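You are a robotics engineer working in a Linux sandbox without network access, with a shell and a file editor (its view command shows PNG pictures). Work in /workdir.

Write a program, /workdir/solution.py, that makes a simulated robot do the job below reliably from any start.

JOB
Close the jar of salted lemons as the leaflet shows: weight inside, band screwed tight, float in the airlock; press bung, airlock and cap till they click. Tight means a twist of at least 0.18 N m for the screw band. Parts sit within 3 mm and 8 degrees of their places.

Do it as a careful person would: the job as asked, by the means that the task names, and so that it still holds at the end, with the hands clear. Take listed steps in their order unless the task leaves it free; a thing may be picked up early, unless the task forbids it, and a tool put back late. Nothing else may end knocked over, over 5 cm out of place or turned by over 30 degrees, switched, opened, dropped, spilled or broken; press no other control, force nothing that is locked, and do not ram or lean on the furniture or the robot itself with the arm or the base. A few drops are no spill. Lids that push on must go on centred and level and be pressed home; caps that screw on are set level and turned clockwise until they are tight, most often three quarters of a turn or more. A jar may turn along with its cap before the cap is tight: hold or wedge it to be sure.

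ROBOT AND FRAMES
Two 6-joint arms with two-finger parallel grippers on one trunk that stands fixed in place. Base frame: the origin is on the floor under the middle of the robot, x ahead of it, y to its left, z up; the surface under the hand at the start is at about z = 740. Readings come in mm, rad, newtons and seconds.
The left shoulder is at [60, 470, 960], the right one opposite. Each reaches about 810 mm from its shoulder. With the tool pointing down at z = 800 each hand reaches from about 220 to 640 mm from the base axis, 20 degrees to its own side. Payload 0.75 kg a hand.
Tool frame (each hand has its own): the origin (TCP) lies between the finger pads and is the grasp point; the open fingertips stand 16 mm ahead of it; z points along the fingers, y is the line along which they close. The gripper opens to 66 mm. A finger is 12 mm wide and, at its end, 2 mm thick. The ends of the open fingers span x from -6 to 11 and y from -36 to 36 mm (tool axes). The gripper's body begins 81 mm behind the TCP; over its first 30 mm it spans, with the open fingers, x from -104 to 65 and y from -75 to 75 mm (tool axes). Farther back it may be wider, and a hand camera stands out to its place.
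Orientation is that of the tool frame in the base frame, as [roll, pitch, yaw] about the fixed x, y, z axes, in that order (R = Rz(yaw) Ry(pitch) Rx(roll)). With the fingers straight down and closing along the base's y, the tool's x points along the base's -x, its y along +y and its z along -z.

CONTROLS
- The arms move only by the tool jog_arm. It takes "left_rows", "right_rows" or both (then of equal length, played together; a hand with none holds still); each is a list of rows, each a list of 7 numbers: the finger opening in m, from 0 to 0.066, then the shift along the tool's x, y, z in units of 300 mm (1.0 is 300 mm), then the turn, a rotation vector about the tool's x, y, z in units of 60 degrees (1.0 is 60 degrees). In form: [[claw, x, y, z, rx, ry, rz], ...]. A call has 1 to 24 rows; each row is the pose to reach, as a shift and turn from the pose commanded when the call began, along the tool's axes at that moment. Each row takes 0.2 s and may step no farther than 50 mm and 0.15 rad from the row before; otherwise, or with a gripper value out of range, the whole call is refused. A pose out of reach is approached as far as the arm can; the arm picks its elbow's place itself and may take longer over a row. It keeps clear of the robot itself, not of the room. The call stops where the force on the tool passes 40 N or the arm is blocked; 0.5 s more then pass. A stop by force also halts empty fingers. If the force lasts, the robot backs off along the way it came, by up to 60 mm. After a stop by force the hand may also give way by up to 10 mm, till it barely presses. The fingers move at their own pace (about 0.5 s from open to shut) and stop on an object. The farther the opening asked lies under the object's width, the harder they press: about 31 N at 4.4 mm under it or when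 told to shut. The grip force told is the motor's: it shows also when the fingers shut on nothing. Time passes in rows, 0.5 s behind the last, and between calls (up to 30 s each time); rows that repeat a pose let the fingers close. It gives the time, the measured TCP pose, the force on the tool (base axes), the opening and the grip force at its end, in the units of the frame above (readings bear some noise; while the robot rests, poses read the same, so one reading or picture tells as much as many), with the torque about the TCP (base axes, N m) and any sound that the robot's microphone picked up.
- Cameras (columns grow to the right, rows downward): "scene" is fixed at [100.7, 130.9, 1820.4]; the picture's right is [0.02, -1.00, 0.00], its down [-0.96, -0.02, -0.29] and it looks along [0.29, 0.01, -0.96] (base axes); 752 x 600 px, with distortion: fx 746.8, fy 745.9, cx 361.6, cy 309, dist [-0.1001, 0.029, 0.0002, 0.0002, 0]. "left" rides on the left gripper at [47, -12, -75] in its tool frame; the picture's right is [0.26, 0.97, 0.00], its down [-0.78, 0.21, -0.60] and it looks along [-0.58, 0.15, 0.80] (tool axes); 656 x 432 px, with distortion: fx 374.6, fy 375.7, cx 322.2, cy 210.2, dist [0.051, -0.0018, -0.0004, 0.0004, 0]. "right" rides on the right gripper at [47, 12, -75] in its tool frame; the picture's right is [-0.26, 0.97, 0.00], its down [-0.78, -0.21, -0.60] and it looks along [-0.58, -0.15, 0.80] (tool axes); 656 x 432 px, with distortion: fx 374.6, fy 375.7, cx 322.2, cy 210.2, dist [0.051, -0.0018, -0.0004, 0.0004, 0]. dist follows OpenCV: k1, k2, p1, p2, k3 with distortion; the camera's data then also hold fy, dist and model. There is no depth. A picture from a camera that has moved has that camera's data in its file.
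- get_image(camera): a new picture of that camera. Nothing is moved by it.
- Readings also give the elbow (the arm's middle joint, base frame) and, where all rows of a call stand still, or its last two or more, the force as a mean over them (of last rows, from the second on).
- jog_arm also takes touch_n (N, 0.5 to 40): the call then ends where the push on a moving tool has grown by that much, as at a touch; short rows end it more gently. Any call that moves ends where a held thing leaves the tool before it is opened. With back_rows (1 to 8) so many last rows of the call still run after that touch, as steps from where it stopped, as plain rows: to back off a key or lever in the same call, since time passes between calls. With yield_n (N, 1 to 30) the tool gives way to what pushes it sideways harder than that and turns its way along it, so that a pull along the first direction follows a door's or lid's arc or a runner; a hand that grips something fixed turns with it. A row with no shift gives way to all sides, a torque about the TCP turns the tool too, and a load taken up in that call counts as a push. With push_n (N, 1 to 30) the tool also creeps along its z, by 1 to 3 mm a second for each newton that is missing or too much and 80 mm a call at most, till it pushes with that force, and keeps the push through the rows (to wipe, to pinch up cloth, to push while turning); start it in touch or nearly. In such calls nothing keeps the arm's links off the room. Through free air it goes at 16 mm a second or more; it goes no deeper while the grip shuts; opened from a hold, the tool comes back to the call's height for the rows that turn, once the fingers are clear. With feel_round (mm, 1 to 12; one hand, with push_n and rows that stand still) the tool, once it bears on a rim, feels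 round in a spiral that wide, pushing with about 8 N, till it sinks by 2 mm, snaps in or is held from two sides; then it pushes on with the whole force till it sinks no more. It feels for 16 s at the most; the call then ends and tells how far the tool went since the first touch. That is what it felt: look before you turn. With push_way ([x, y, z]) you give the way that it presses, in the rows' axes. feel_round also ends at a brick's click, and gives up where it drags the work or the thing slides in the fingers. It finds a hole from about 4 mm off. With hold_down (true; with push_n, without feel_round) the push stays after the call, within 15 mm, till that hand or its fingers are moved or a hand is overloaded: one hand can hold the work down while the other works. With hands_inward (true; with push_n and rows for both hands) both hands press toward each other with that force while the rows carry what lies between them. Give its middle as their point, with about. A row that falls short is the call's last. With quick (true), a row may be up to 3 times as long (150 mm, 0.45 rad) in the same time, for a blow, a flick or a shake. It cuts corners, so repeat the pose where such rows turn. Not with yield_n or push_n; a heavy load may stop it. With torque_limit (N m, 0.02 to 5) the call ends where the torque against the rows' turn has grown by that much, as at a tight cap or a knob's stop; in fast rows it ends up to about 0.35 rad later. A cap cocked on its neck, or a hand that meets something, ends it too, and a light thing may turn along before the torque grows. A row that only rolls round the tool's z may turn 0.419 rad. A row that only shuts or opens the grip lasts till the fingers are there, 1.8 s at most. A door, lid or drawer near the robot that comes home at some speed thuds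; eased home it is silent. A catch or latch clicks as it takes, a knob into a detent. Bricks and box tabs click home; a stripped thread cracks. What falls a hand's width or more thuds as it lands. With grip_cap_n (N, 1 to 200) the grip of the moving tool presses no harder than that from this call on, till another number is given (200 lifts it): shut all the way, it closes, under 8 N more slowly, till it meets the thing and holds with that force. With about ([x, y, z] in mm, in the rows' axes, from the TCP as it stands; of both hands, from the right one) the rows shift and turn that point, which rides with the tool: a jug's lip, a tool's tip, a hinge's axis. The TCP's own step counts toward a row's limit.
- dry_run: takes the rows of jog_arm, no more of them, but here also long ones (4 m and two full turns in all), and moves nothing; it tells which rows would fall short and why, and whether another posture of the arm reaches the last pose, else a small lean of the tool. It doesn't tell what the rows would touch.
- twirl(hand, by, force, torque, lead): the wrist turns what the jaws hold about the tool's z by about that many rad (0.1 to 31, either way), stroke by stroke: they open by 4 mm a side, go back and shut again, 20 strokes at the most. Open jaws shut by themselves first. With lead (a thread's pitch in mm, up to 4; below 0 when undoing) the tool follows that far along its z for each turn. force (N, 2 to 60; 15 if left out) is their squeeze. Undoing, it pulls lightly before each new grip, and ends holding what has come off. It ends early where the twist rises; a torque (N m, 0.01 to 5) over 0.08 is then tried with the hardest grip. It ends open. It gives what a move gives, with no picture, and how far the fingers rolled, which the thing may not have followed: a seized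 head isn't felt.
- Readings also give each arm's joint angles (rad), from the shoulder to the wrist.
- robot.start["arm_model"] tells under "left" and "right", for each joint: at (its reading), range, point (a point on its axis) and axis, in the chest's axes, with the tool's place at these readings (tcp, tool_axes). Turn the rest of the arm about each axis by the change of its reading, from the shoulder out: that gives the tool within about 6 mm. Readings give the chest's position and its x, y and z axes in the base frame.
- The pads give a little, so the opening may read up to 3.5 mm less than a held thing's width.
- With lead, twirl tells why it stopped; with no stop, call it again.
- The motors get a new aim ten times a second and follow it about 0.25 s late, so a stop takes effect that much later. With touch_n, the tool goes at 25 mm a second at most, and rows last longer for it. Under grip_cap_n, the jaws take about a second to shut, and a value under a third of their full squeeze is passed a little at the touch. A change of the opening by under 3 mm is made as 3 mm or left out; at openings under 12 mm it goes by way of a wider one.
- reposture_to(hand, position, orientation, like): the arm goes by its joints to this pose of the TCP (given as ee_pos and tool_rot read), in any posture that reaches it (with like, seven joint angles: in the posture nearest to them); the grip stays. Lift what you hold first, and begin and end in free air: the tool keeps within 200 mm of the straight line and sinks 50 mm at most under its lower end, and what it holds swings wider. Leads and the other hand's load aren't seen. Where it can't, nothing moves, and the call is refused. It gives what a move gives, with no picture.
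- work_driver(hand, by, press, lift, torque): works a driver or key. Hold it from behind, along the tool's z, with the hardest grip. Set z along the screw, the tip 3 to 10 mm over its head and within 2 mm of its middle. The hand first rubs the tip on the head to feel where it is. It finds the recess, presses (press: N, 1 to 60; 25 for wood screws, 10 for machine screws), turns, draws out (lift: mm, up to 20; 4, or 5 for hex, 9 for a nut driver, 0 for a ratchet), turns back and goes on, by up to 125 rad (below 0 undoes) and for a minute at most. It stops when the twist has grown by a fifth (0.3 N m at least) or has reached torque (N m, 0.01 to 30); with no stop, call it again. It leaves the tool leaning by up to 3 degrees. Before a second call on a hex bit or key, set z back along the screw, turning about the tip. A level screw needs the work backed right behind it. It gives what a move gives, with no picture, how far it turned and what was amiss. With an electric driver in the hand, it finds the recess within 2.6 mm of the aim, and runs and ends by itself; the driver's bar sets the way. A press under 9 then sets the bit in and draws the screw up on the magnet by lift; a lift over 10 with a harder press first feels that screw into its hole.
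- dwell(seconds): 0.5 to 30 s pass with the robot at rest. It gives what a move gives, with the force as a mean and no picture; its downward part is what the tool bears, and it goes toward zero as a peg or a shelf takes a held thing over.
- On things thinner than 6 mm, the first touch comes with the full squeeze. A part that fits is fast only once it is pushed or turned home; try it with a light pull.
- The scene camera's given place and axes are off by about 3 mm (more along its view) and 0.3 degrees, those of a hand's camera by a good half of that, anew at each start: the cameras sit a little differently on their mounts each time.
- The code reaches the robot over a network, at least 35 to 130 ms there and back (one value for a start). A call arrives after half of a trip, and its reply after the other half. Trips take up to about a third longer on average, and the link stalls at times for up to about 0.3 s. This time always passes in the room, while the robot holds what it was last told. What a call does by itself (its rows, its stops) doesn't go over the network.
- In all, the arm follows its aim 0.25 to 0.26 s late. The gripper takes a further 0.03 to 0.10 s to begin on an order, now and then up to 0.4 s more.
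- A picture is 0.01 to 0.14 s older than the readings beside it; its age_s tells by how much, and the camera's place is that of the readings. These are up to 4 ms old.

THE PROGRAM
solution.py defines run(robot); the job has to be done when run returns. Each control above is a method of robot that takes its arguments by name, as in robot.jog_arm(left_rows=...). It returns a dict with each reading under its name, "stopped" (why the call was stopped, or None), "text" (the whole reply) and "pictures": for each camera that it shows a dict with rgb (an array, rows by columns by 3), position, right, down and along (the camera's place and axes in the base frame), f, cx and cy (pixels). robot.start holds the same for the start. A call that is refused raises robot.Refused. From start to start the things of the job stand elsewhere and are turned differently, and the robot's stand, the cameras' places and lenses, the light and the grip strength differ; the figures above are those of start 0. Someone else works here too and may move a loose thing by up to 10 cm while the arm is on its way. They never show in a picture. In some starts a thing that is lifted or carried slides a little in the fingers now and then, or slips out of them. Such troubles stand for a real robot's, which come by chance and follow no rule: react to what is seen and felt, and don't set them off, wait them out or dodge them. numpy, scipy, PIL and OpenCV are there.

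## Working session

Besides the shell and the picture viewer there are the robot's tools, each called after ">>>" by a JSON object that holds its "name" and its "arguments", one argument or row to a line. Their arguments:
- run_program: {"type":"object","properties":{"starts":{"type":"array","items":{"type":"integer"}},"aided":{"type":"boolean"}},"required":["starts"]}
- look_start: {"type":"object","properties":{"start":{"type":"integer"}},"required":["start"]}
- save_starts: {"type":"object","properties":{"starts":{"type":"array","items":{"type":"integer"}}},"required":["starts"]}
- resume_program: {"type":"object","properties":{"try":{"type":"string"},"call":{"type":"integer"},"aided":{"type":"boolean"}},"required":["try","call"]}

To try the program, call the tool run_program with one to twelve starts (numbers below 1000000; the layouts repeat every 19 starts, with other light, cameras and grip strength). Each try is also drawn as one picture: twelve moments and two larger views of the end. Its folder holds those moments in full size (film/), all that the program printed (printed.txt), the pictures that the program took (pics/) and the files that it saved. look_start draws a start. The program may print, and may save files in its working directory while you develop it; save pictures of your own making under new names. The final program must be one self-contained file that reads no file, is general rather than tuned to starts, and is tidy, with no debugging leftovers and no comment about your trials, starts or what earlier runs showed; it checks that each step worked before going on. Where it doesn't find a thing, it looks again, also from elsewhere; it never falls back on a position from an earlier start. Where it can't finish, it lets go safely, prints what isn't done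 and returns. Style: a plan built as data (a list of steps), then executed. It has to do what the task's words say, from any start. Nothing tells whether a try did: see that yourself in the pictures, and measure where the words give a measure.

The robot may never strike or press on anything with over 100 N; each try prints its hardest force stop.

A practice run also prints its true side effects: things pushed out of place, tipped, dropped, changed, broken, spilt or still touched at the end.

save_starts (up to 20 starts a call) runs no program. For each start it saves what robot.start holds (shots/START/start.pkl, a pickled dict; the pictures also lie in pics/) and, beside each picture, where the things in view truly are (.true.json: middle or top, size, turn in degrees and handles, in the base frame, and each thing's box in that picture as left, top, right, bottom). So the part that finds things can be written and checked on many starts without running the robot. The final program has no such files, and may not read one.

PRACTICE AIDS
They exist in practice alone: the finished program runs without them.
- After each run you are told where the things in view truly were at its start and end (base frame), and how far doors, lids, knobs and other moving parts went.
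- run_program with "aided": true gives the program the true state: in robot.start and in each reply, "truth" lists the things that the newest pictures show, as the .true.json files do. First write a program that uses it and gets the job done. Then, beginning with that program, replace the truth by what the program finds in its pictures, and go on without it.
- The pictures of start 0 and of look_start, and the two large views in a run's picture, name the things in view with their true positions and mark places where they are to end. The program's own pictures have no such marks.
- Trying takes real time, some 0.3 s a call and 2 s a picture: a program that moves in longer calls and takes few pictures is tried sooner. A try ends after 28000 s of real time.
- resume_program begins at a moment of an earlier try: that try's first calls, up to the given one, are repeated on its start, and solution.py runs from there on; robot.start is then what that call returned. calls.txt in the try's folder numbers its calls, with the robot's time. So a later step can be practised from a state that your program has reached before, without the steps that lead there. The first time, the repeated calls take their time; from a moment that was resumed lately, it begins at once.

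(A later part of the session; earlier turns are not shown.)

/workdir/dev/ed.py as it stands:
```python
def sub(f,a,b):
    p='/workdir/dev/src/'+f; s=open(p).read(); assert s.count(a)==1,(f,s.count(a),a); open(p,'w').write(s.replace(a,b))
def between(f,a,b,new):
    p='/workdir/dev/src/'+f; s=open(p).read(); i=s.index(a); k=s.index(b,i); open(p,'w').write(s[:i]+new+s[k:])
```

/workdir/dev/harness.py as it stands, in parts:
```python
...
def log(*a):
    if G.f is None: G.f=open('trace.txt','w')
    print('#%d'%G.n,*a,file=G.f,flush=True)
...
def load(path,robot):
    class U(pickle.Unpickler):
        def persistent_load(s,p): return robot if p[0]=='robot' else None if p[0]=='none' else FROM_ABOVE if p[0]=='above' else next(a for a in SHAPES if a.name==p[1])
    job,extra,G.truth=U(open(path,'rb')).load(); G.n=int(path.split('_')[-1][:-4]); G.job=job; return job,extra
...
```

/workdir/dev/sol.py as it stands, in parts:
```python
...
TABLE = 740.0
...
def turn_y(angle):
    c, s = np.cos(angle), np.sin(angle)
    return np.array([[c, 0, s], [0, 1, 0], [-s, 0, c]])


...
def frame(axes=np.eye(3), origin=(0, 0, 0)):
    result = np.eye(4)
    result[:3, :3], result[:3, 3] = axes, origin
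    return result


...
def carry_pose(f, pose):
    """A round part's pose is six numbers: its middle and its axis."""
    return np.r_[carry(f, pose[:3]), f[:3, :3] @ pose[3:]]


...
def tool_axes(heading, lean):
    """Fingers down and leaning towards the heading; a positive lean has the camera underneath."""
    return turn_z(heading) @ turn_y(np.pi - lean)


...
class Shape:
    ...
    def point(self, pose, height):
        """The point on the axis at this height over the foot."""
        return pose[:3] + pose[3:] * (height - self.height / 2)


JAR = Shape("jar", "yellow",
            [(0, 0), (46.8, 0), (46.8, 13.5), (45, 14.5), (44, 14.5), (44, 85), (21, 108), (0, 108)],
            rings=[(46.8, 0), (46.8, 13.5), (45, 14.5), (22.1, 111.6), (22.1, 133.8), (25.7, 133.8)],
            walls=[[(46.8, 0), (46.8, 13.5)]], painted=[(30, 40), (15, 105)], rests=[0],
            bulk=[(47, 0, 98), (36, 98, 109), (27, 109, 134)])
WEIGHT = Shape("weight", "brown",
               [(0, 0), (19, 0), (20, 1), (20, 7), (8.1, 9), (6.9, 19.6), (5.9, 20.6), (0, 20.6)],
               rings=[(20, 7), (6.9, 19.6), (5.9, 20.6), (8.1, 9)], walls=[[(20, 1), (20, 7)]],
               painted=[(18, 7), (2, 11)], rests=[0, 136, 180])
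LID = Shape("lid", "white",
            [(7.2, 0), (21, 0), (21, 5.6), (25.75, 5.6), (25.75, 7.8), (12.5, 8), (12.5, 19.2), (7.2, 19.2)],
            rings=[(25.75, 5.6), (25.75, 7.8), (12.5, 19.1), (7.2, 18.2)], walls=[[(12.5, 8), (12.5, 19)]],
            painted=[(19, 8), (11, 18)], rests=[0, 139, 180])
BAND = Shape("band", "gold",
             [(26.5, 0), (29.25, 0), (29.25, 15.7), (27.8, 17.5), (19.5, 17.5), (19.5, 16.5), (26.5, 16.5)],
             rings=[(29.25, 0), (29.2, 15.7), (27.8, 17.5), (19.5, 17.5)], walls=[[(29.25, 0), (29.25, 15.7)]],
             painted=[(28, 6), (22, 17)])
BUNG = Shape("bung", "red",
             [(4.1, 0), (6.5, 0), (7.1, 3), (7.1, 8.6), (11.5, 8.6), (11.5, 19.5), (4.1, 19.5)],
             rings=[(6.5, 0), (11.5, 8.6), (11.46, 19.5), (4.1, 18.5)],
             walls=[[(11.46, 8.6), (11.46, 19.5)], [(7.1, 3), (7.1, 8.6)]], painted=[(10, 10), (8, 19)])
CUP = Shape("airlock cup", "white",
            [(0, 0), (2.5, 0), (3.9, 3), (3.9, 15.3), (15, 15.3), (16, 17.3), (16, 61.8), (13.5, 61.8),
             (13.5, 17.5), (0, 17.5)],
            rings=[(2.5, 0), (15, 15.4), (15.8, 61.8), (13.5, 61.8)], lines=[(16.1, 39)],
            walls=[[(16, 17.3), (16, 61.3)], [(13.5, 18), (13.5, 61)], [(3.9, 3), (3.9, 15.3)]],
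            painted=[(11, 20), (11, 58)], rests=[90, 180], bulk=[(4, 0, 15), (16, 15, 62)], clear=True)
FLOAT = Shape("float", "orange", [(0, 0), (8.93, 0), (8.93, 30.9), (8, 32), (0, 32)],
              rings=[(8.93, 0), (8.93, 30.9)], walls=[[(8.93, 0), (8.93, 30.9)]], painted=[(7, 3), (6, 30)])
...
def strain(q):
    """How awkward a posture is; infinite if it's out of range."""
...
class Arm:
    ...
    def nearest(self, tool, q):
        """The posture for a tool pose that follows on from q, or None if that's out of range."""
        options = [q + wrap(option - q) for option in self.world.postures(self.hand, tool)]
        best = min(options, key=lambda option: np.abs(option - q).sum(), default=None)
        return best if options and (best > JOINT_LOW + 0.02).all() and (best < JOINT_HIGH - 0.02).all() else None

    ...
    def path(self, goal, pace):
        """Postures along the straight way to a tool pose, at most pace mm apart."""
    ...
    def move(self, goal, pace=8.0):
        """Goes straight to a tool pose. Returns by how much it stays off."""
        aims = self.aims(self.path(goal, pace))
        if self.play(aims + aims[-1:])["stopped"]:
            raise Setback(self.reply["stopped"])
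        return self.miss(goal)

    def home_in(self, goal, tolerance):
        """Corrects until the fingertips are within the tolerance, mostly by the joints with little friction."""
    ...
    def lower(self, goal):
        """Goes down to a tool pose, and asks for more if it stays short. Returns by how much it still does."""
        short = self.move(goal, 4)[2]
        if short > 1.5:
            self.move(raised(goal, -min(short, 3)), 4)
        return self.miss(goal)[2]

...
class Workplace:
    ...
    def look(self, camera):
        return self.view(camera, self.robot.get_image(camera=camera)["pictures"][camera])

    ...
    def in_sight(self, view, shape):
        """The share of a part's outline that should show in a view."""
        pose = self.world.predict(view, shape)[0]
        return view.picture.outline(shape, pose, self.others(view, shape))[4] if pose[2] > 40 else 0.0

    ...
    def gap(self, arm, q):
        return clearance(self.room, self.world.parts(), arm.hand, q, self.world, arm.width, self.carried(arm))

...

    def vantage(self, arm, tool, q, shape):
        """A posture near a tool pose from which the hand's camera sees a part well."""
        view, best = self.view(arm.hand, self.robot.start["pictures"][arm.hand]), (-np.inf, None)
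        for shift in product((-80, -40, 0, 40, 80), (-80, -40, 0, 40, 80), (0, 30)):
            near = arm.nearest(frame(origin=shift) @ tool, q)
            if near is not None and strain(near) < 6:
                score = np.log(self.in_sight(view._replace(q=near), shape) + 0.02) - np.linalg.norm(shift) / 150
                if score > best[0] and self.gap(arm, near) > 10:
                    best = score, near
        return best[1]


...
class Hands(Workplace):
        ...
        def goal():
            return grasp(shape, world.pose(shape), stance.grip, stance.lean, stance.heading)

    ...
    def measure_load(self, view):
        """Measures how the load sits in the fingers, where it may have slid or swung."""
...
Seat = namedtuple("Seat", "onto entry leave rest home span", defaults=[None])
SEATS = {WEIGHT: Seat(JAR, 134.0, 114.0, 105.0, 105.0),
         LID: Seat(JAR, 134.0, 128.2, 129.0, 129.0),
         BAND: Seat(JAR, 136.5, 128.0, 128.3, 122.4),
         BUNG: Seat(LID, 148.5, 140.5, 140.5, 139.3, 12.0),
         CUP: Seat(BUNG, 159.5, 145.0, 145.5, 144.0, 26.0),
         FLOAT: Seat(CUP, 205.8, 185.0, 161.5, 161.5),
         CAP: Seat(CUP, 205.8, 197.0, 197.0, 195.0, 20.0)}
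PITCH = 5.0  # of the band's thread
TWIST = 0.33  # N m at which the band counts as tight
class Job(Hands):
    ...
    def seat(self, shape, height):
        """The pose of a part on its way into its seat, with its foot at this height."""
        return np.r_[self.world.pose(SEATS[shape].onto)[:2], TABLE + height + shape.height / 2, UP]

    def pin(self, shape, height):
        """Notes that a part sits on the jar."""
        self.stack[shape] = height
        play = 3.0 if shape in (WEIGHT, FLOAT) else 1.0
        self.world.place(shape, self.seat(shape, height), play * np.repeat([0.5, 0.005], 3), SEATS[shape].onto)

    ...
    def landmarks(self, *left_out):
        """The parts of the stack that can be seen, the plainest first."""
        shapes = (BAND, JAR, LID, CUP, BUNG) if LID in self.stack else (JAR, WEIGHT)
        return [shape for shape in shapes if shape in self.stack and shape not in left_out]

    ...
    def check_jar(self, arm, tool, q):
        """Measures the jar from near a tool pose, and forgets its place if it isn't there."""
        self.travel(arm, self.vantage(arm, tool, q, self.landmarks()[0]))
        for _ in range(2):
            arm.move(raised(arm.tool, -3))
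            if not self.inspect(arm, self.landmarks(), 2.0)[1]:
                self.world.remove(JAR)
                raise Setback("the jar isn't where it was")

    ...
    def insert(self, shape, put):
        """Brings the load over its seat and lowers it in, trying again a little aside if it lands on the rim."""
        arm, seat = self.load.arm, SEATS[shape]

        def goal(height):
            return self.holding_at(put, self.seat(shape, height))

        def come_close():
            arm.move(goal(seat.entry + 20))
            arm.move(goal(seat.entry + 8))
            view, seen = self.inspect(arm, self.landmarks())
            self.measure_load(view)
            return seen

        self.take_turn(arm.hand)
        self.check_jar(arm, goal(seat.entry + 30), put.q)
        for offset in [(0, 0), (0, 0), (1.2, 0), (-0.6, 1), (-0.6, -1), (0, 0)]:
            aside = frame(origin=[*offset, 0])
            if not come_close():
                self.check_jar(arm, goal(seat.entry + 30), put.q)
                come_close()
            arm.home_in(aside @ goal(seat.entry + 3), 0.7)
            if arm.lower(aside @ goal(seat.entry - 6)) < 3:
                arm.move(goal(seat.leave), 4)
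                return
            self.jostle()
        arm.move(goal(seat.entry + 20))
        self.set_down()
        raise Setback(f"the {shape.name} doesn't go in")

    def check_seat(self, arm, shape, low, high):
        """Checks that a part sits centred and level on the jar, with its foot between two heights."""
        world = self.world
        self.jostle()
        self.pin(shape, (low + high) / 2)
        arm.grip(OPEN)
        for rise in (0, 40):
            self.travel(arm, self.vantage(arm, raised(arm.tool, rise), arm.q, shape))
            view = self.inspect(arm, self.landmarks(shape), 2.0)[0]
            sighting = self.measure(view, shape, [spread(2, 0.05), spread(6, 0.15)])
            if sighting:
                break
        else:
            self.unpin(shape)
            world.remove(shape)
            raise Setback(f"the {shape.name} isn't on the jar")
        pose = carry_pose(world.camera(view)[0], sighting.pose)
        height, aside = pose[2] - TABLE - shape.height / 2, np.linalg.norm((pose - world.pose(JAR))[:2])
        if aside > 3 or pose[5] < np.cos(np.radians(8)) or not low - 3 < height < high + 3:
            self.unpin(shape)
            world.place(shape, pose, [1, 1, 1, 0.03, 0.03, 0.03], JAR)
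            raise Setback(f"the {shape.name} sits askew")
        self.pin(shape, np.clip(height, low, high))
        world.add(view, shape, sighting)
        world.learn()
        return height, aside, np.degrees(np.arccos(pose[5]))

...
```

View /workdir/tmp/v.png

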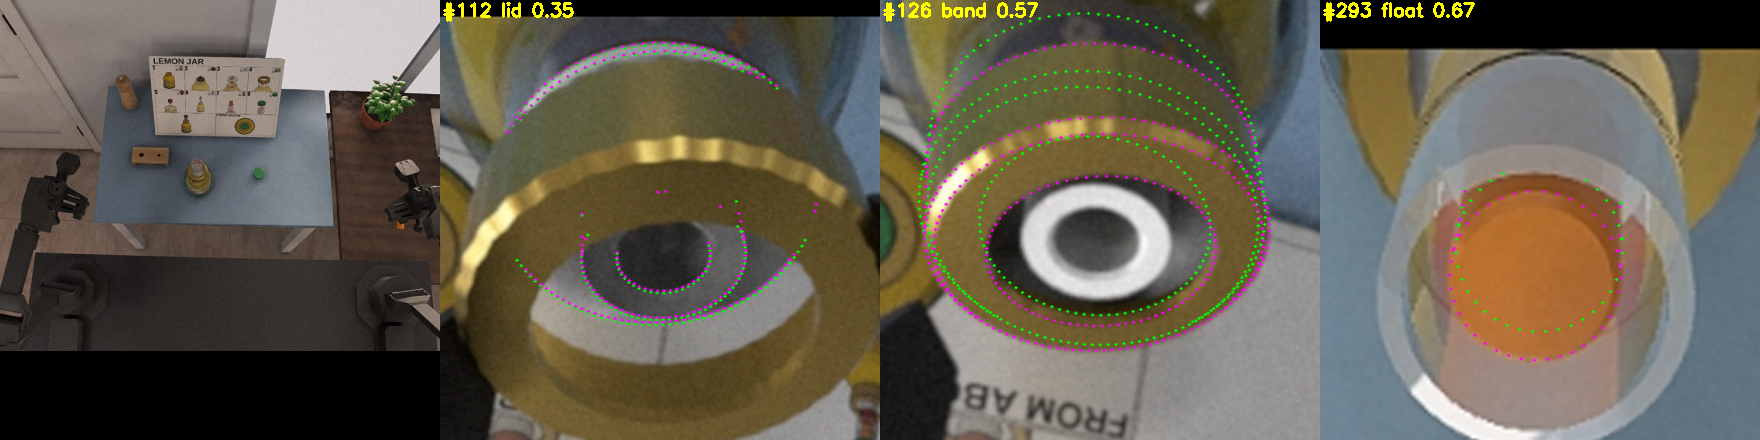

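```bash
cd /workdir/dev && python - <<'E'
from ed import *
between('80_work.py',"    def vantage(self","\0" if 0 else "        return best[1]\n",'''    def vantage(self, arm, tool, q, shapes):
        """A posture near a tool pose from which the hand's camera sees these parts well."""
        view, best = self.view(arm.hand, self.robot.start["pictures"][arm.hand]), (-np.inf, None)
        options = [(np.linalg.norm(shift) / 150 + 2 * nod, frame(origin=shift) @ tool @ frame(turn_y(nod)))
                   for shift in product((-80, -40, 0, 40, 80), (-80, -40, 0, 40, 80), (0, 30)) for nod in (0, 0.3, 0.6)]
        for cost, pose in sorted(options, key=lambda option: option[0]):
            near = arm.nearest(pose, q)
            if -cost > best[0] and near is not None and strain(near) < 6:
                score = np.log(np.mean([self.in_sight(view._replace(q=near), shape) for shape in shapes]) + 0.01) - cost
                if score > best[0] and self.gap(arm, near) > 10:
                    best = score, near
''')
sub('85_job.py',"self.vantage(arm, tool, q, self.landmarks()[0])","self.vantage(arm, tool, q, self.landmarks()[:2])")
sub('85_job.py',"arm.q, shape))\n","arm.q, [shape]))\n")
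sub('85_job.py',"""        shapes = (BAND, JAR, LID, CUP, BUNG) if LID in self.stack else (JAR, WEIGHT)""",
"""        shapes = (BAND, CUP, LID, JAR, BUNG) if LID in self.stack else (JAR, WEIGHT)""")
sub('30_parts.py',"(19.5, 17.5), (19.5, 16.5), (26.5, 16.5)]","(19.5, 17.5), (19.5, 15), (26.5, 15)]")
sub('30_parts.py',"painted=[(10, 10), (8, 19)])","painted=[(10, 10), (8, 19)],\n             rests=[0, 60, 90, 180])")
sub('85_job.py',"FLOAT: Seat(CUP, 205.8, 185.0, 161.5, 161.5)","FLOAT: Seat(CUP, 205.3, 184.5, 170.0, 170.0)")
sub('85_job.py',"CAP: Seat(CUP, 205.8, 197.0, 197.0, 195.0, 20.0)","CAP: Seat(CUP, 205.3, 197.0, 197.5, 196.0, 20.0)")
sub('85_job.py',"CUP: Seat(BUNG, 159.5, 145.0, 145.5, 144.0, 26.0)","CUP: Seat(BUNG, 158.8, 145.0, 145.0, 143.5, 26.0)")
sub('85_job.py',"BUNG: Seat(LID, 148.5, 140.5, 140.5, 139.3, 12.0)","BUNG: Seat(LID, 148.2, 140.2, 140.2, 139.0, 12.0)")
sub('85_job.py',"Seat(JAR, 134.0, 114.0, 105.0, 105.0)","Seat(JAR, 134.0, 114.0, 105.3, 105.3)")
sub('85_job.py',"""            if arm.lower(aside @ goal(seat.entry - 6)) < 3:
                arm.move(goal(seat.leave), 4)
                return
""","""            arm.lower(aside @ goal(seat.entry - 6))
            self.measure_load(self.look(arm.hand))
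            pose = carry_pose(arm.tool, self.load.pose)
            if shape.point(pose, 0)[2] + shape.radius * np.hypot(*pose[3:5]) / 2 < TABLE + seat.entry - 2.5:
                if shape in LOOSE:
                    arm.home_in(goal(seat.leave), 0.8)
                else:
                    arm.lower(goal(seat.leave))
                return
""")
sub('85_job.py',"play = 3.0 if shape in (WEIGHT, FLOAT) else 1.0","play = 3.0 if shape in LOOSE else 1.0")
sub('85_job.py',"if aside > 3 or pose[5]","if aside > 3 + (shape in LOOSE) or pose[5]")
sub('85_job.py',"PITCH = 5.0","LOOSE = (WEIGHT, FLOAT)  # these have play in their seats, and drop the last bit\nPITCH = 5.0")
E
sed -i 's/^wrap_(Arm,.press./wrap_(Arm,"lower",lambda r,arm,goal: log("    lower short %.1f"%r))\n&/' harness.py
python build.py; python - <<'E'
import sys; sys.path.insert(0,'/workdir/dev')
from sol import *
T=frame(tool_axes(0,0.5)); print((T@frame(turn_y(0.3)))[:3,2], tool_axes(0,0.2)[:,2])
E
```

```text
[ 0.19866933  0.         -0.98006658] [ 0.19866933  0.         -0.98006658]
```

>>> {"name": "run_program", "arguments": {
  "starts": [39,40,44,45,46,47,48,49],
  "aided": true
}}

```text
start 39: the program ran to its end; ended at 854 s after 722 calls; force stops 0; side effects: fj bung on the floor; fj airlock on the floor; picture: runs/032_start39/film.png
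truly, at the start (base frame, mm): lemon jar middle [552.0, 24.0, 807.0], turned -30.0 degrees; brown weight middle [490.0, 319.0, 751.0], turned -96.0 degrees; white jar lid middle [399.0, -183.0, 750.0], turned -96.0 degrees; orange float middle [489.0, -74.0, 756.0], turned -160.0 degrees; screw band middle [589.0, -179.0, 749.0], turned -173.0 degrees; red bung middle [431.0, 157.0, 750.0], turned -156.0 degrees; airlock cup middle [507.0, 175.0, 756.0], turned -124.0 degrees; green airlock cap middle [656.0, -305.0, 746.0], turned -111.0 degrees; airlock drainer middle [551.0, 208.0, 754.0], turned -86.0 degrees
truly, at the end (base frame, mm): lemon jar middle [552.0, 36.0, 807.0], turned -99.0 degrees; brown weight middle [553.0, 35.0, 855.0], turned -95.0 degrees; white jar lid middle [552.0, 36.0, 879.0], turned 133.0 degrees; orange float middle [436.0, -2.0, 756.0], turned 161.0 degrees; screw band middle [552.0, 36.0, 872.0], turned -85.0 degrees; red bung middle [285.0, 110.0, 16.0], turned -118.0 degrees; airlock cup middle [263.0, 122.0, 16.0], turned 62.0 degrees; green airlock cap middle [656.0, -305.0, 746.0], turned -111.0 degrees; green pizza box lid flap middle [380.0, -745.0, 741.0], turned to 0.0 degrees (shut 90.0, open 0.0)
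truly, parts that move: green pizza box lid flap turns from 90 (shut) to 0 (open) degrees: 0 at the start, 0 to 0 on the way, 0 at the end
#76 place the lid: the jar isn't where it was
#89 place the lid: the jar isn't where it was
#102 place the lid: the jar isn't where it was
#115 place the lid: the jar isn't where it was
#128 place the lid: the jar isn't where it was
#143 place the lid: the jar isn't where it was
#216 place the band: the jar isn't where it was
#231 place the band: the jar isn't where it was
#287 place the band: the jar isn't where it was
#677 place the float: the jar isn't where it was
#682 place the float: the jar isn't where it was
#687 place the float: the jar isn't where it was
#692 place the float: the jar isn't where it was
#697 place the float: the jar isn't where it was
#702 place the float: the jar isn't where it was
#707 place the float: the jar isn't where it was
#712 place the float: the jar isn't where it was
#712 Giving up: the jar isn't where it was
#722 Not done: place the float
#722 Not done: place the cap
#722 Not done: press the cap

start 40: the program ran to its end; ended at 366 s after 283 calls; force stops 0; side effects: none; picture: runs/032_start40/film.png
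truly, at the start (base frame, mm): lemon jar middle [421.0, 216.0, 807.0], turned -27.0 degrees; brown weight middle [457.0, -101.0, 751.0], turned -26.0 degrees; white jar lid middle [473.0, 4.0, 750.0], turned 45.0 degrees; orange float middle [520.0, -64.0, 756.0], turned 57.0 degrees; screw band middle [385.0, -306.0, 749.0], turned 113.0 degrees; red bung middle [509.0, 330.0, 750.0], turned -126.0 degrees; airlock cup middle [501.0, 89.0, 756.0], turned -96.0 degrees; green airlock cap middle [519.0, -287.0, 746.0], turned -125.0 degrees; airlock drainer middle [530.0, 230.0, 754.0], turned -90.0 degrees
truly, at the end (base frame, mm): lemon jar middle [421.0, 216.0, 807.0], turned -27.0 degrees; brown weight middle [421.0, 214.0, 855.0], turned -76.0 degrees; white jar lid middle [473.0, 4.0, 750.0], turned 45.0 degrees; orange float middle [520.0, -64.0, 756.0], turned 57.0 degrees; screw band middle [385.0, -306.0, 749.0], turned 113.0 degrees; red bung middle [509.0, 330.0, 750.0], turned -126.0 degrees; airlock cup middle [501.0, 89.0, 756.0], turned -96.0 degrees; green airlock cap middle [519.0, -287.0, 746.0], turned -125.0 degrees; green pizza box lid flap middle [330.0, -745.0, 741.0], turned to 0.0 degrees (shut 90.0, open 0.0); airlock drainer middle [530.0, 230.0, 754.0], turned -90.0 degrees
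truly, parts that move: green pizza box lid flap turns from 90 (shut) to 0 (open) degrees: 0 at the start, 0 to 0 on the way, 0 at the end
#60 place the weight: the weight isn't on the jar
/workdir/dev/sol.py:399: RuntimeWarning: Mean of empty slice.
  return points, pixels, along[:, ::-1] * [1, -1], edge[shown], shown.mean()
  ret = ret.dtype.type(ret / rcount)
#92 place the weight: the weight isn't to be seen
#122 place the weight: the weight isn't to be seen
#151 place the weight: the weight isn't to be seen
#186 place the weight: the weight isn't to be seen
#222 place the weight: the weight isn't to be seen
#252 place the weight: the weight isn't to be seen
#281 place the weight: the weight isn't to be seen
#281 Giving up: the weight isn't to be seen
#283 Not done: place the weight
#283 Not done: place the lid
#283 Not done: place the band
#283 Not done: screw the band
#283 Not done: place the bung
#283 Not done: press the bung
#283 Not done: place the airlock cup
#283 Not done: press the airlock cup
#283 Not done: place the float
#283 Not done: place the cap
#283 Not done: press the cap

start 44: the program ran to its end; ended at 544 s after 450 calls; force stops 0; side effects: none; picture: runs/032_start44/film.png
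truly, at the start (base frame, mm): lemon jar middle [438.0, 112.0, 807.0], turned 75.0 degrees; brown weight middle [444.0, 12.0, 751.0], turned 5.0 degrees; white jar lid middle [364.0, -46.0, 750.0], turned 175.0 degrees; orange float middle [516.0, 20.0, 756.0], turned 94.0 degrees; screw band middle [637.0, -230.0, 749.0], turned 110.0 degrees; red bung middle [513.0, 405.0, 750.0], turned 170.0 degrees; airlock cup middle [440.0, -97.0, 756.0], turned 76.0 degrees; green airlock cap middle [478.0, -92.0, 746.0], turned 119.0 degrees; airlock drainer middle [530.0, 280.0, 754.0], turned -90.0 degrees
truly, at the end (base frame, mm): lemon jar middle [433.0, 111.0, 807.0], turned 55.0 degrees; white jar lid middle [433.0, 110.0, 879.0], turned 176.0 degrees; screw band middle [433.0, 111.0, 872.0], turned -53.0 degrees; airlock cup middle [433.0, 111.0, 915.0], turned 70.0 degrees; green airlock cap middle [433.0, 111.0, 943.0], turned 130.0 degrees; green pizza box lid flap middle [330.0, -695.0, 741.0], turned to 0.0 degrees (shut 90.0, open 0.0); airlock drainer middle [530.0, 280.0, 754.0], turned -90.0 degrees
truly, parts that move: green pizza box lid flap turns from 90 (shut) to 0 (open) degrees: 0 at the start, 0 to 0 on the way, 0 at the end
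#161 place the band: the jar isn't where it was
#176 place the band: the jar isn't where it was

start 45: the program ran to its end; ended at 655 s after 534 calls; force stops 0; side effects: none; picture: runs/032_start45/film.png
truly, at the start (base frame, mm): lemon jar middle [514.0, -44.0, 807.0], turned -9.0 degrees; brown weight middle [355.0, 21.0, 751.0], turned -103.0 degrees; white jar lid middle [402.0, -78.0, 750.0], turned 89.0 degrees; orange float middle [536.0, 149.0, 756.0], turned 87.0 degrees; screw band middle [379.0, -238.0, 749.0], turned 136.0 degrees; red bung middle [457.0, 102.0, 750.0], turned -24.0 degrees; airlock cup middle [572.0, 209.0, 756.0], turned 160.0 degrees; green airlock cap middle [518.0, -144.0, 746.0], turned -72.0 degrees; airlock drainer middle [539.0, 250.0, 754.0], turned -122.0 degrees; leaflet middle [711.0, 60.0, 873.0], turned -90.0 degrees
truly, at the end (base frame, mm): lemon jar middle [510.0, -63.0, 807.0], turned -46.0 degrees; white jar lid middle [509.0, -63.0, 879.0], turned 22.0 degrees; orange float middle [507.0, -61.0, 926.0], turned -2.0 degrees; screw band middle [510.0, -63.0, 872.0], turned -153.0 degrees; airlock cup middle [509.0, -63.0, 915.0], turned -36.0 degrees; green airlock cap middle [509.0, -63.0, 943.0], turned -92.0 degrees; green pizza box lid flap middle [330.0, -695.0, 741.0], turned to 0.0 degrees (shut 90.0, open 0.0); airlock drainer middle [539.0, 250.0, 754.0], turned -121.0 degrees
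truly, parts that move: green pizza box lid flap turns from 90 (shut) to 0 (open) degrees: 0 at the start, 0 to 0 on the way, 0 at the end

start 46: the program ran to its end; ended at 662 s after 539 calls; force stops 0; side effects: none; picture: runs/032_start46/film.png
truly, at the start (base frame, mm): lemon jar middle [473.0, 2.0, 807.0], turned -85.0 degrees; brown weight middle [354.0, 99.0, 751.0], turned 88.0 degrees; white jar lid middle [321.0, -127.0, 750.0], turned 66.0 degrees; orange float middle [426.0, -205.0, 756.0], turned -42.0 degrees; screw band middle [353.0, -22.0, 749.0], turned 135.0 degrees; red bung middle [324.0, 171.0, 750.0], turned 114.0 degrees; airlock cup middle [430.0, 105.0, 756.0], turned -141.0 degrees; green airlock cap middle [508.0, -325.0, 746.0], turned 23.0 degrees; airlock drainer middle [480.0, 230.0, 754.0], turned -90.0 degrees; leaflet middle [650.0, 45.0, 873.0], turned -88.0 degrees
truly, at the end (base frame, mm): lemon jar middle [474.0, 10.0, 807.0], turned -117.0 degrees; white jar lid middle [474.0, 10.0, 879.0], turned -6.0 degrees; screw band middle [474.0, 10.0, 872.0], turned -87.0 degrees; red bung middle [474.0, 9.0, 889.0], turned 166.0 degrees; airlock cup middle [474.0, 9.0, 915.0], turned 140.0 degrees; green airlock cap middle [474.0, 9.0, 943.0], turned 131.0 degrees; airlock drainer middle [480.0, 230.0, 754.0], turned -90.0 degrees; green pizza box lid flap middle [280.0, -745.0, 741.0], turned to 0.0 degrees (shut 90.0, open 0.0)
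truly, parts that move: green pizza box lid flap turns from 90 (shut) to 0 (open) degrees: 0 at the start, 0 to 0 on the way, 0 at the end
#185 place the band: the band doesn't go in

start 47: the program ran to its end; ended at 445 s after 360 calls; force stops 0; side effects: none; picture: runs/032_start47/film.png
truly, at the start (base frame, mm): lemon jar middle [342.0, -125.0, 807.0], turned 157.0 degrees; brown weight middle [455.0, 24.0, 751.0], turned 157.0 degrees; white jar lid middle [596.0, -295.0, 750.0], turned -75.0 degrees; orange float middle [438.0, -191.0, 756.0], turned -62.0 degrees; screw band middle [327.0, 22.0, 749.0], turned 150.0 degrees; red bung middle [395.0, 224.0, 750.0], turned -39.0 degrees; airlock cup middle [308.0, 130.0, 756.0], turned 127.0 degrees; green airlock cap middle [348.0, 113.0, 746.0], turned 171.0 degrees; airlock drainer middle [480.0, 230.0, 754.0], turned -90.0 degrees; pot of basil middle [645.0, -550.0, 865.0], turned -70.0 degrees; leaflet middle [644.0, 33.0, 873.0], turned -95.0 degrees
truly, at the end (base frame, mm): lemon jar middle [342.0, -125.0, 807.0], turned 156.0 degrees; white jar lid middle [342.0, -124.0, 879.0], turned -52.0 degrees; screw band middle [342.0, -125.0, 872.0], turned -53.0 degrees; red bung middle [342.0, -125.0, 889.0], turned -167.0 degrees; airlock cup middle [342.0, -125.0, 915.0], turned 85.0 degrees; green airlock cap middle [342.0, -125.0, 943.0], turned 157.0 degrees; airlock drainer middle [480.0, 230.0, 754.0], turned -90.0 degrees; green pizza box lid flap middle [280.0, -745.0, 741.0], turned to 0.0 degrees (shut 90.0, open 0.0)
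truly, parts that move: green pizza box lid flap turns from 90 (shut) to 0 (open) degrees: 0 at the start, 0 to 0 on the way, 0 at the end

start 48: the program ran to its end; ended at 955 s after 803 calls; force stops 2, the hardest at 40 N; side effects: none; picture: runs/032_start48/film.png
truly, at the start (base frame, mm): lemon jar middle [527.0, 100.0, 807.0], turned -32.0 degrees; brown weight middle [363.0, 184.0, 751.0], turned 16.0 degrees; white jar lid middle [455.0, -185.0, 750.0], turned 92.0 degrees; orange float middle [564.0, -107.0, 756.0], turned 157.0 degrees; screw band middle [484.0, -48.0, 749.0], turned -166.0 degrees; red bung middle [397.0, 122.0, 750.0], turned 170.0 degrees; airlock cup middle [314.0, 152.0, 756.0], turned -104.0 degrees; green airlock cap middle [567.0, -218.0, 746.0], turned -31.0 degrees; airlock drainer middle [530.0, 280.0, 754.0], turned -90.0 degrees; leaflet middle [711.0, 60.0, 873.0], turned -90.0 degrees
truly, at the end (base frame, mm): lemon jar middle [518.0, 104.0, 807.0], turned -35.0 degrees; white jar lid middle [518.0, 104.0, 879.0], turned 91.0 degrees; orange float middle [519.0, 105.0, 926.0], turned 174.0 degrees; screw band middle [518.0, 104.0, 872.0], turned 5.0 degrees; red bung middle [518.0, 104.0, 890.0], turned 172.0 degrees; airlock cup middle [518.0, 104.0, 915.0], turned -144.0 degrees; green airlock cap middle [404.0, 7.0, 746.0], turned 46.0 degrees; green pizza box lid flap middle [330.0, -695.0, 741.0], turned to 0.0 degrees (shut 90.0, open 0.0); airlock drainer middle [530.0, 280.0, 754.0], turned -90.0 degrees
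truly, parts that move: green pizza box lid flap turns from 90 (shut) to 0 (open) degrees: 0 at the start, 0 to 0 on the way, 0 at the end
#203 place the band: stopped in row 11 (left hand): the force on the tool passed its limit at 40 N (the readings are from after the stop); the commanded pose is now the measured one
#335 place the band: stopped in row 5 (left hand): the force on the tool passed its limit at 40 N (the readings are from after the stop); the commanded pose is now the measured one
#352 place the band: the jar isn't where it was
#400 place the band: the band sits askew
#666 place the float: the float isn't where it was
#746 place the cap: the arm doesn't reach there
#752 place the cap: the arm doesn't reach there
#758 place the cap: the arm doesn't reach there
#764 place the cap: the arm doesn't reach there
#770 place the cap: the arm doesn't reach there
#776 place the cap: the arm doesn't reach there
#782 place the cap: the arm doesn't reach there
#788 place the cap: the arm doesn't reach there
#788 Giving up: the arm doesn't reach there
#803 Not done: place the cap
#803 Not done: press the cap

start 49: the program ran to its end; ended at 164 s after 116 calls; force stops 0; side effects: none; picture: runs/032_start49/film.png
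truly, at the start (base frame, mm): lemon jar middle [382.0, 23.0, 807.0], turned -13.0 degrees; brown weight middle [422.0, 133.0, 751.0], turned 141.0 degrees; white jar lid middle [440.0, -108.0, 750.0], turned -113.0 degrees; orange float middle [330.0, 185.0, 756.0], turned -87.0 degrees; screw band middle [514.0, -255.0, 749.0], turned -79.0 degrees; red bung middle [393.0, 271.0, 750.0], turned -102.0 degrees; airlock cup middle [577.0, 307.0, 756.0], turned -85.0 degrees; green airlock cap middle [502.0, -16.0, 746.0], turned -87.0 degrees; airlock drainer middle [480.0, 280.0, 754.0], turned -90.0 degrees
truly, at the end (base frame, mm): lemon jar middle [382.0, 23.0, 807.0], turned -13.0 degrees; brown weight middle [383.0, 23.0, 855.0], turned 150.0 degrees; white jar lid middle [506.0, -106.0, 750.0], turned -110.0 degrees; screw band middle [514.0, -255.0, 749.0], turned -79.0 degrees; red bung middle [393.0, 271.0, 750.0], turned -102.0 degrees; airlock cup middle [577.0, 307.0, 756.0], turned -85.0 degrees; green airlock cap middle [502.0, -16.0, 746.0], turned -87.0 degrees; airlock drainer middle [480.0, 280.0, 754.0], turned -90.0 degrees; green pizza box lid flap middle [280.0, -695.0, 741.0], turned to 0.0 degrees (shut 90.0, open 0.0)
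truly, parts that move: green pizza box lid flap turns from 90 (shut) to 0 (open) degrees: 0 at the start, 0 to 0 on the way, 0 at the end
#64 place the lid: the lid isn't where it was
#72 place the lid: the lid is out of reach
#79 place the lid: the lid is out of reach
#86 place the lid: the lid is out of reach
#93 place the lid: the lid is out of reach
#100 place the lid: the lid is out of reach
#107 place the lid: the lid is out of reach
#114 place the lid: the lid is out of reach
#114 Giving up: the lid is out of reach
#116 Not done: place the lid
#116 Not done: place the band
#116 Not done: screw the band
#116 Not done: place the bung
#116 Not done: press the bung
#116 Not done: place the airlock cup
#116 Not done: press the airlock cup
#116 Not done: place the float
#116 Not done: place the cap
#116 Not done: press the cap
```

```bash
cd /workdir && for s in 45 46 39 44 48; do echo == $s; awk '/STEP screw/{c=1} /STEP place bung/{c=0} c' runs/032_start$s/trace.txt | grep -E "take|twist|EVENT|TRUE|SEAT" | cut -c1-120 | sed 's/EVENT jog_arm//; s/(.*amount asked.*/TORQUE/' | awk '!/take/ || !t++'; done
```

```text
== 45
#193  take band right c1.8 w58 lean 24 head 97 open 66 q[ 0.6  0.9  0.7  0.4  1.3 -1.1]
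#205  twist 1.89 total 1.89 M [33. -5. 18.]
#223  twist 1.90 total 3.79 M [35. -6. 17.]
#239  twist 1.90 total 5.69 M [ 65. -22.  17.]
#255  twist 1.90 total 7.59 M [50. -4. 20.]
#271 TRUE-MOVE lemon jar [514.0, -49.0, 808.0] -> [515.0, -54.0, 808.0]
#271 TRUE-MOVE brown weight [511.0, -48.0, 856.0] -> [513.0, -53.0, 856.0]
#271 TRUE-MOVE white jar lid [512.0, -49.0, 879.0] -> [515.0, -53.0, 879.0]
#271 TRUE-MOVE screw band [513.0, -49.0, 874.0] -> [515.0, -53.0, 872.0]
#271  twist 1.91 total 9.50 M [ 61. -21.  18.]
#289 TRUE-MOVE white jar lid [515.0, -53.0, 879.0] -> [512.0, -57.0, 879.0]
#289  stopped in row 6 TORQUE
#289  twist 0.48 total 9.98 M [  6. -56. -18.]
#304 TRUE-MOVE lemon jar [512.0, -58.0, 808.0] -> [510.0, -63.0, 808.0]
#304 TRUE-MOVE brown weight [510.0, -57.0, 856.0] -> [508.0, -61.0, 855.0]
#304 TRUE-MOVE white jar lid [511.0, -58.0, 879.0] -> [510.0, -62.0, 879.0]
#304 TRUE-MOVE screw band [512.0, -58.0, 872.0] -> [510.0, -63.0, 872.0]
#304  stopped in row 4 TORQUE
#304  twist 0.24 total 10.22 M [ 12. -45. -19.]
#309 SEAT band height 121.9 aside 0.2 tilt 1.0 [510.0, -63.0, 872.0]
== 46
#219  take band left c1.8 w58 lean 24 head 362 open 66 q[ 1.   0.9  0.7 -0.4  1.3  1. ]
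#231  twist 1.80 total 1.80 M [-32. -40.  20.]
#249  twist 1.80 total 3.60 M [-17. -31.  15.]
#266  twist 1.79 total 5.39 M [-13. -28.  17.]
#282  twist 1.80 total 7.19 M [-29. -35.  17.]
#299  twist 1.80 total 8.99 M [-15. -32.  13.]
#315 TRUE-MOVE lemon jar [473.0, 2.0, 807.0] -> [477.0, 9.0, 807.0]
#315 TRUE-MOVE brown weight [473.0, 4.0, 855.0] -> [478.0, 10.0, 855.0]
#315 TRUE-MOVE white jar lid [473.0, 1.0, 879.0] -> [477.0, 8.0, 879.0]
#315 TRUE-MOVE screw band [473.0, 2.0, 872.0] -> [477.0, 9.0, 872.0]
#315  twist 1.76 total 10.74 M [47. -4. 39.]
#333  stopped in row 3 TORQUE
#333  twist 0.07 total 10.81 M [ -8.   5. -14.]
#350 TRUE-MOVE lemon jar [478.0, 10.0, 807.0] -> [474.0, 10.0, 807.0]
#350 TRUE-MOVE screw band [478.0, 10.0, 872.0] -> [474.0, 10.0, 872.0]
#350  stopped in row 3 TORQUE
#350  twist 0.16 total 11.11 M [-56. -14. -22.]
#355 SEAT band height 122.6 aside 1.2 tilt 0.1 [474.0, 11.0, 872.0]
== 39
#366  take band left c3.3 w58 lean 40 head 360 open 66 q[ 0.9  1.   0.8 -0.6  1.1  1.1]
#378  twist 1.50 total 1.50 M [-26. -36.  22.]
#395  twist 1.51 total 3.01 M [-33. -30.  23.]
#411  twist 1.50 total 4.52 M [-15. -51.  26.]
#427  twist 1.51 total 6.02 M [-16. -51.  26.]
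#443  twist 1.61 total 7.63 M [ -8. -52.  27.]
#460  twist 1.61 total 9.24 M [-12. -58.  25.]
#476 TRUE-MOVE lemon jar [551.0, 25.0, 807.0] -> [557.0, 32.0, 808.0]
#476 TRUE-MOVE brown weight [551.0, 25.0, 855.0] -> [559.0, 31.0, 856.0]
#476 TRUE-MOVE white jar lid [551.0, 24.0, 879.0] -> [557.0, 32.0, 879.0]
#476 TRUE-MOVE screw band [551.0, 25.0, 872.0] -> [557.0, 32.0, 872.0]
#476  twist 1.56 total 10.80 M [-4.  1. 39.]
#493  stopped in row 2 TORQUE
#493  twist 0.01 total 10.81 M [-51.  -1. -34.]
#509 TRUE-MOVE lemon jar [556.0, 33.0, 807.0] -> [552.0, 36.0, 807.0]
#509 TRUE-MOVE screw band [556.0, 33.0, 872.0] -> [552.0, 36.0, 872.0]
#509  stopped in row 3 TORQUE
#509  twist 0.21 total 11.21 M [-35.   4. -27.]
#514 SEAT band height 122.4 aside 1.0 tilt 0.2 [552.0, 36.0, 872.0]
== 44
#204  take band left c0.3 w58 lean 0 head 486 open 66 q[ 0.8  0.6  1.2 -0.   1.3  2.9]
#218  twist 5.79 total 5.79 M [-38.  -6.   5.]
#235 TRUE-MOVE lemon jar [438.0, 112.0, 807.0] -> [433.0, 111.0, 807.0]
#235 TRUE-MOVE brown weight [439.0, 110.0, 855.0] -> [433.0, 109.0, 855.0]
#235 TRUE-MOVE white jar lid [438.0, 111.0, 879.0] -> [433.0, 110.0, 879.0]
#235 TRUE-MOVE screw band [438.0, 112.0, 873.0] -> [433.0, 111.0, 872.0]
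#235  stopped in row 22 TORQUE
#235  twist 4.51 total 10.29 M [-30.  -8. -21.]
#251  stopped in row 3 TORQUE
#251  twist 0.18 total 10.48 M [27. 44. -6.]
#256 SEAT band height 122.8 aside 0.5 tilt 0.4 [433.0, 111.0, 872.0]
== 48
#433  take band left c1.3 w58 lean 16 head 383 open 66 q[ 0.7  0.9  0.7 -0.2  1.5  1.2]
#445  twist 2.19 total 2.19 M [  2. -20.  18.]
#461  twist 2.19 total 4.38 M [ -5. -26.  16.]
#480  twist 2.19 total 6.57 M [ 11. -20.  13.]
#496  twist 2.20 total 8.77 M [ -8. -53.  15.]
#512  stopped in row 10 TORQUE
#512  twist 0.86 total 9.63 M [-63. -14. -11.]
#529  stopped in row 3 TORQUE
#529  twist 0.15 total 9.77 M [-61.  -8. -16.]
#534 SEAT band height 122.0 aside 0.1 tilt 0.9 [518.0, 104.0, 872.0]
```

```bash
cd /workdir && sed -n '/^#64/,/^#73/p' runs/032_start49/trace.txt | cut -c1-140; echo; sed -n '/^#5[5-9]/,/^#61/p' runs/032_start40/trace.txt | cut -c1-140 | head; echo; sed -n '/^#7[0-6] /p' runs/032_start39/trace.txt | cut -c1-140;  sed -n '/^#21[0-6] /p' runs/032_start39/trace.txt | cut -c1-140; echo; sed -n '/^#1[45][0-9] /p;/^#16[01] /p' runs/032_start44/trace.txt | cut -c1-140 | tail -14
```

```text
#64   see lid NONE
#64 !! place the lid: the lid isn't where it was
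#65     move z100.2 off [ 1.  -1.  -0.2] F [-0.1  0.2 -7.9]
#65 STEP place lid
#65 SEEK lid
#66   travel right gap 29 [ 0.1 -0.5  2.1  0.   1.6 -0.2]
#69   travel right gap 70 [ 0.7 -0.2  2.5  0.   0.9 -0.1]
#71   travel right gap 117 [ 0.8 -0.1  2.4  0.   0.9  1.6]
#72 FOUND lid [ 500.8 -112.   749.6    0.     0.    -1. ] [506.0, -106.0, 750.0]
#72 !! place the lid: the lid is out of reach
#73     move z179.5 off [-0.9 -0.2  0.1] F [ 0.8 -0.4 -7.7]

#55     move z157.4 off [-0.6 -0.  -0.9] F [ 1.1 -0.6 -7.8]
#57   travel left gap 24 [ 0.2  0.4  1.8  0.7  1.2 -2. ]
#58   see jar q0.32 sh0.57 d [-0.3  0.1 -0. ] tilt [-0.1 -0.   0.1] rng 184
#58   see weight NONE
#59   travel left gap 26 [ 0.1  0.3  1.7  0.6  1.4 -2. ]
#60   see jar q0.31 sh0.50 d [0.2 0.2 0.2] tilt [-0.3  0.   0.2] rng 240
#60   see weight NONE
#60 !! place the weight: the weight isn't on the jar
#61     move z266.7 off [-0.3  0.1  0.8] F [ 1.5 -1.6 -7.3]

#70     move z48.9 off [-1.2  0.8 -1.1] F [11.   5.  -8.7]
#71   see lid q0.51 sh0.80 d [ 0.2 -0.   0.5] tilt [ 0.2 -1.  -0.2] rng 102
#71  put lid right c0.4 w25 lean 40 head 50 open 41 q[ 0.8  0.9  0.9  0.1  0.7 -0.2]
#74   travel right gap 29 [ 0.8  0.7  1.1  0.   0.7 -0.1]
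#75     move z175.7 off [ 0.9  0.1 -0.9] F [0.6 0.6 4.6]
#76   see jar NONE
#76   see weight NONE
#76 !! place the lid: the jar isn't where it was
#210   see lid NONE
#210   see band q0.43 sh0.98 d [ 0.   0.1 -0.1] tilt [ 0.  -0.1  0. ] rng 98
#212   travel right gap 22 [ 0.8  0.6  1.4  0.1  0.1 -0.2]
#213     move z170.5 off [ 0.  -0.5 -0.3] F [1.5 1.3 4.6]
#214   see lid q0.34 sh1.00 d [ 0.9 -1.  -0.6] tilt [ 0.2  0.4 -0.3] rng 137
#215     move z167.6 off [ 0.2 -0.4 -0.7] F [0.2 1.3 4.5]
#216   see lid NONE
#216 !! place the band: the jar isn't where it was

#151     move z134.0 off [-0.8  2.4  7.1] F [0.7 4.  6.7]
#152     move z131.0 off [0.3 3.3 9.5] F [-4.8 -6.5 11.7]
#152     lower short 6.5
#153   see band q0.57 sh1.00 d [ 0.   0.  -0.1] tilt [-1.3 -0.1  1.4] rng 97
#154     move z160.1 off [ 0.8 -0.2 -5. ] F [13.9 21.4 -4.7]
#155     move z148.1 off [ 0.7 -0.6  0.5] F [2.9 2.4 4.8]
#156   see lid NONE
#156   see band q0.58 sh1.00 d [-0.1 -0.1  0.2] tilt [-0.1 -0.   0.1] rng 97
#157   travel right gap 21 [ 1.1  0.7  1.2 -0.   0.4  0. ]
#158     move z167.9 off [-0.2 -1.1 -0.7] F [-1.  -0.8  3.7]
#159   see lid q0.42 sh0.73 d [0.2 1.3 0. ] tilt [ 0.2  0.3 -0.3] rng 136
#160     move z164.4 off [0.1 0.5 0.5] F [1.5 2.9 5.4]
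#161   see lid NONE
#161 !! place the band: the jar isn't where it was
```

```bash
cd /workdir && awk '/STEP place airlock/{c=1} /#678/{c=0} c' runs/032_start39/trace.txt | grep -v "move z" | cut -c1-150 | tail -42
```

```text
#628   see bung q0.76 sh0.99 d [ 0.3 -0.6  0.6] tilt [-0.   0.3 -0.2] rng 160
#630   see band q0.60 sh0.90 d [ 0.7  0.3 -0.5] tilt [ 0.1 -0.3  0.8] rng 170
#630   see bung q0.76 sh0.97 d [-0.  -0.3  0.4] tilt [-0.1  0.3 -0.3] rng 156
#633   see band q0.60 sh0.69 d [ 0.2  0.3 -0.4] tilt [ 0.1 -0.   0.8] rng 158
#633   see bung q0.73 sh0.84 d [-0.4 -0.2  0.5] tilt [-0.   0.2 -0.3] rng 144
#633   see airlock cup q0.45 sh0.93 d [-0.3  0.3 -1. ] tilt [ 0.1 -0.3  0.9] rng 105
#639     lower short -2.1
#640   see airlock cup q0.46 sh0.93 d [-0.1 -0.1  0.2] tilt [-0.1  0.2 -0.5] rng 106
#641     lower short -0.6
#642     press 10 dz -0.4 F [6.6 7.1 6.9]
#643     press 14 dz -0.4 F [ 2.7  2.8 12.4]
#644 EVENT jog_arm  ['heard: snap']
#644     press 18 dz -0.6 F [ 5.5  6.2 15.5]
#649   travel right gap 36 [ 0.9  0.7  1.4  0.8 -0.5  2.5]
#650   see band q0.59 sh0.77 d [ 0.  -0.2 -0.1] tilt [ 0.1 -0.   0.7] rng 161
#650   see airlock cup q0.48 sh0.97 d [ 0.   0.1 -0.5] tilt [-0.   0.3 -0.2] rng 126
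#650 SEAT airlock cup height 143.6 aside 0.4 tilt 0.3 [552.0, 36.0, 915.0]
#650   est-truth cap[-1.3  0.6  0.5] loat[-0.4  0.4 -0. ] jar[0.5 0.5 0.2] ight[-0.5  2.5  0.8] lid[ 0.5  0.7 -0.6] band[ 0.4  1.  -0.6] bung[ 0.4  0.
#650 STEP place float
#650  take float left c0.6 w18 lean 40 head 320 open 34 q[ 1.   1.1  0.9 -0.4  0.5  0.5]
#652   travel right gap 25 [ 0.2 -0.5  2.1 -0.   1.5 -0.2]
#655   travel left gap 25 [ 1.   1.   0.9 -0.3  0.6  0.5]
#657   see float q0.67 sh0.80 d [-1.   1.8  0.4] tilt [ 0.6 -0.2 -0.5] rng 117
#659   see float q0.65 sh0.82 d [-0.3  0.  -0.1] tilt [ 0.4 -0.2 -0.3] rng 112
#662     lower short 0.6
#663   grip width 16.8
#665   see float q0.75 sh0.79 d [0.  0.5 0.1] tilt [-5.7  0.2  5.5] rng 106
#665  put float left c0.0 w18 lean 40 head 320 open 34 q[ 0.7  0.7  1.1 -0.   0.7  0.1]
#667   travel left gap 25 [ 0.9  0.3  1.5 -0.3  0.5  0.3]
#669   see airlock cup q0.33 sh0.79 d [ 0.8 -1.2 -2.7] tilt [-0.  -0.2  0. ] rng 204
#671   see airlock cup q0.34 sh0.81 d [ 0.6 -0.7 -1.7] tilt [ 0.  0. -0.] rng 202
#674   see float q0.72 sh0.79 d [0.1 0.  0.3] tilt [-0.2 -0.2  0.2] rng 106
#675 TRUE-MOVE red bung [552.0, 36.0, 890.0] -> [384.0, 68.0, 751.0]
#675 TRUE-MOVE airlock cup [552.0, 36.0, 915.0] -> [381.0, 67.0, 777.0]
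#675 EVENT reposture_to  ['heard: pop']
#675   travel left gap 24 [ 0.9  0.3  1.5 -0.3  0.5  0.3]
#676 TRUE-MOVE red bung [384.0, 68.0, 751.0] -> [285.0, 111.0, 16.0]
#676 TRUE-MOVE airlock cup [381.0, 67.0, 777.0] -> [263.0, 123.0, 16.0]
#676 EVENT jog_arm  ['heard: thud']
#677   see airlock cup NONE
#677 !! place the float: the jar isn't where it was
#677 SEEK jar
```

```bash
cd /workdir/dev; rm ../tmp/v.png; python t9.py r032:39 76jar 76ght 216lid r032:44 161lid 156lid r032:40 58ght 60ght p58
```

```text
(no output)
```

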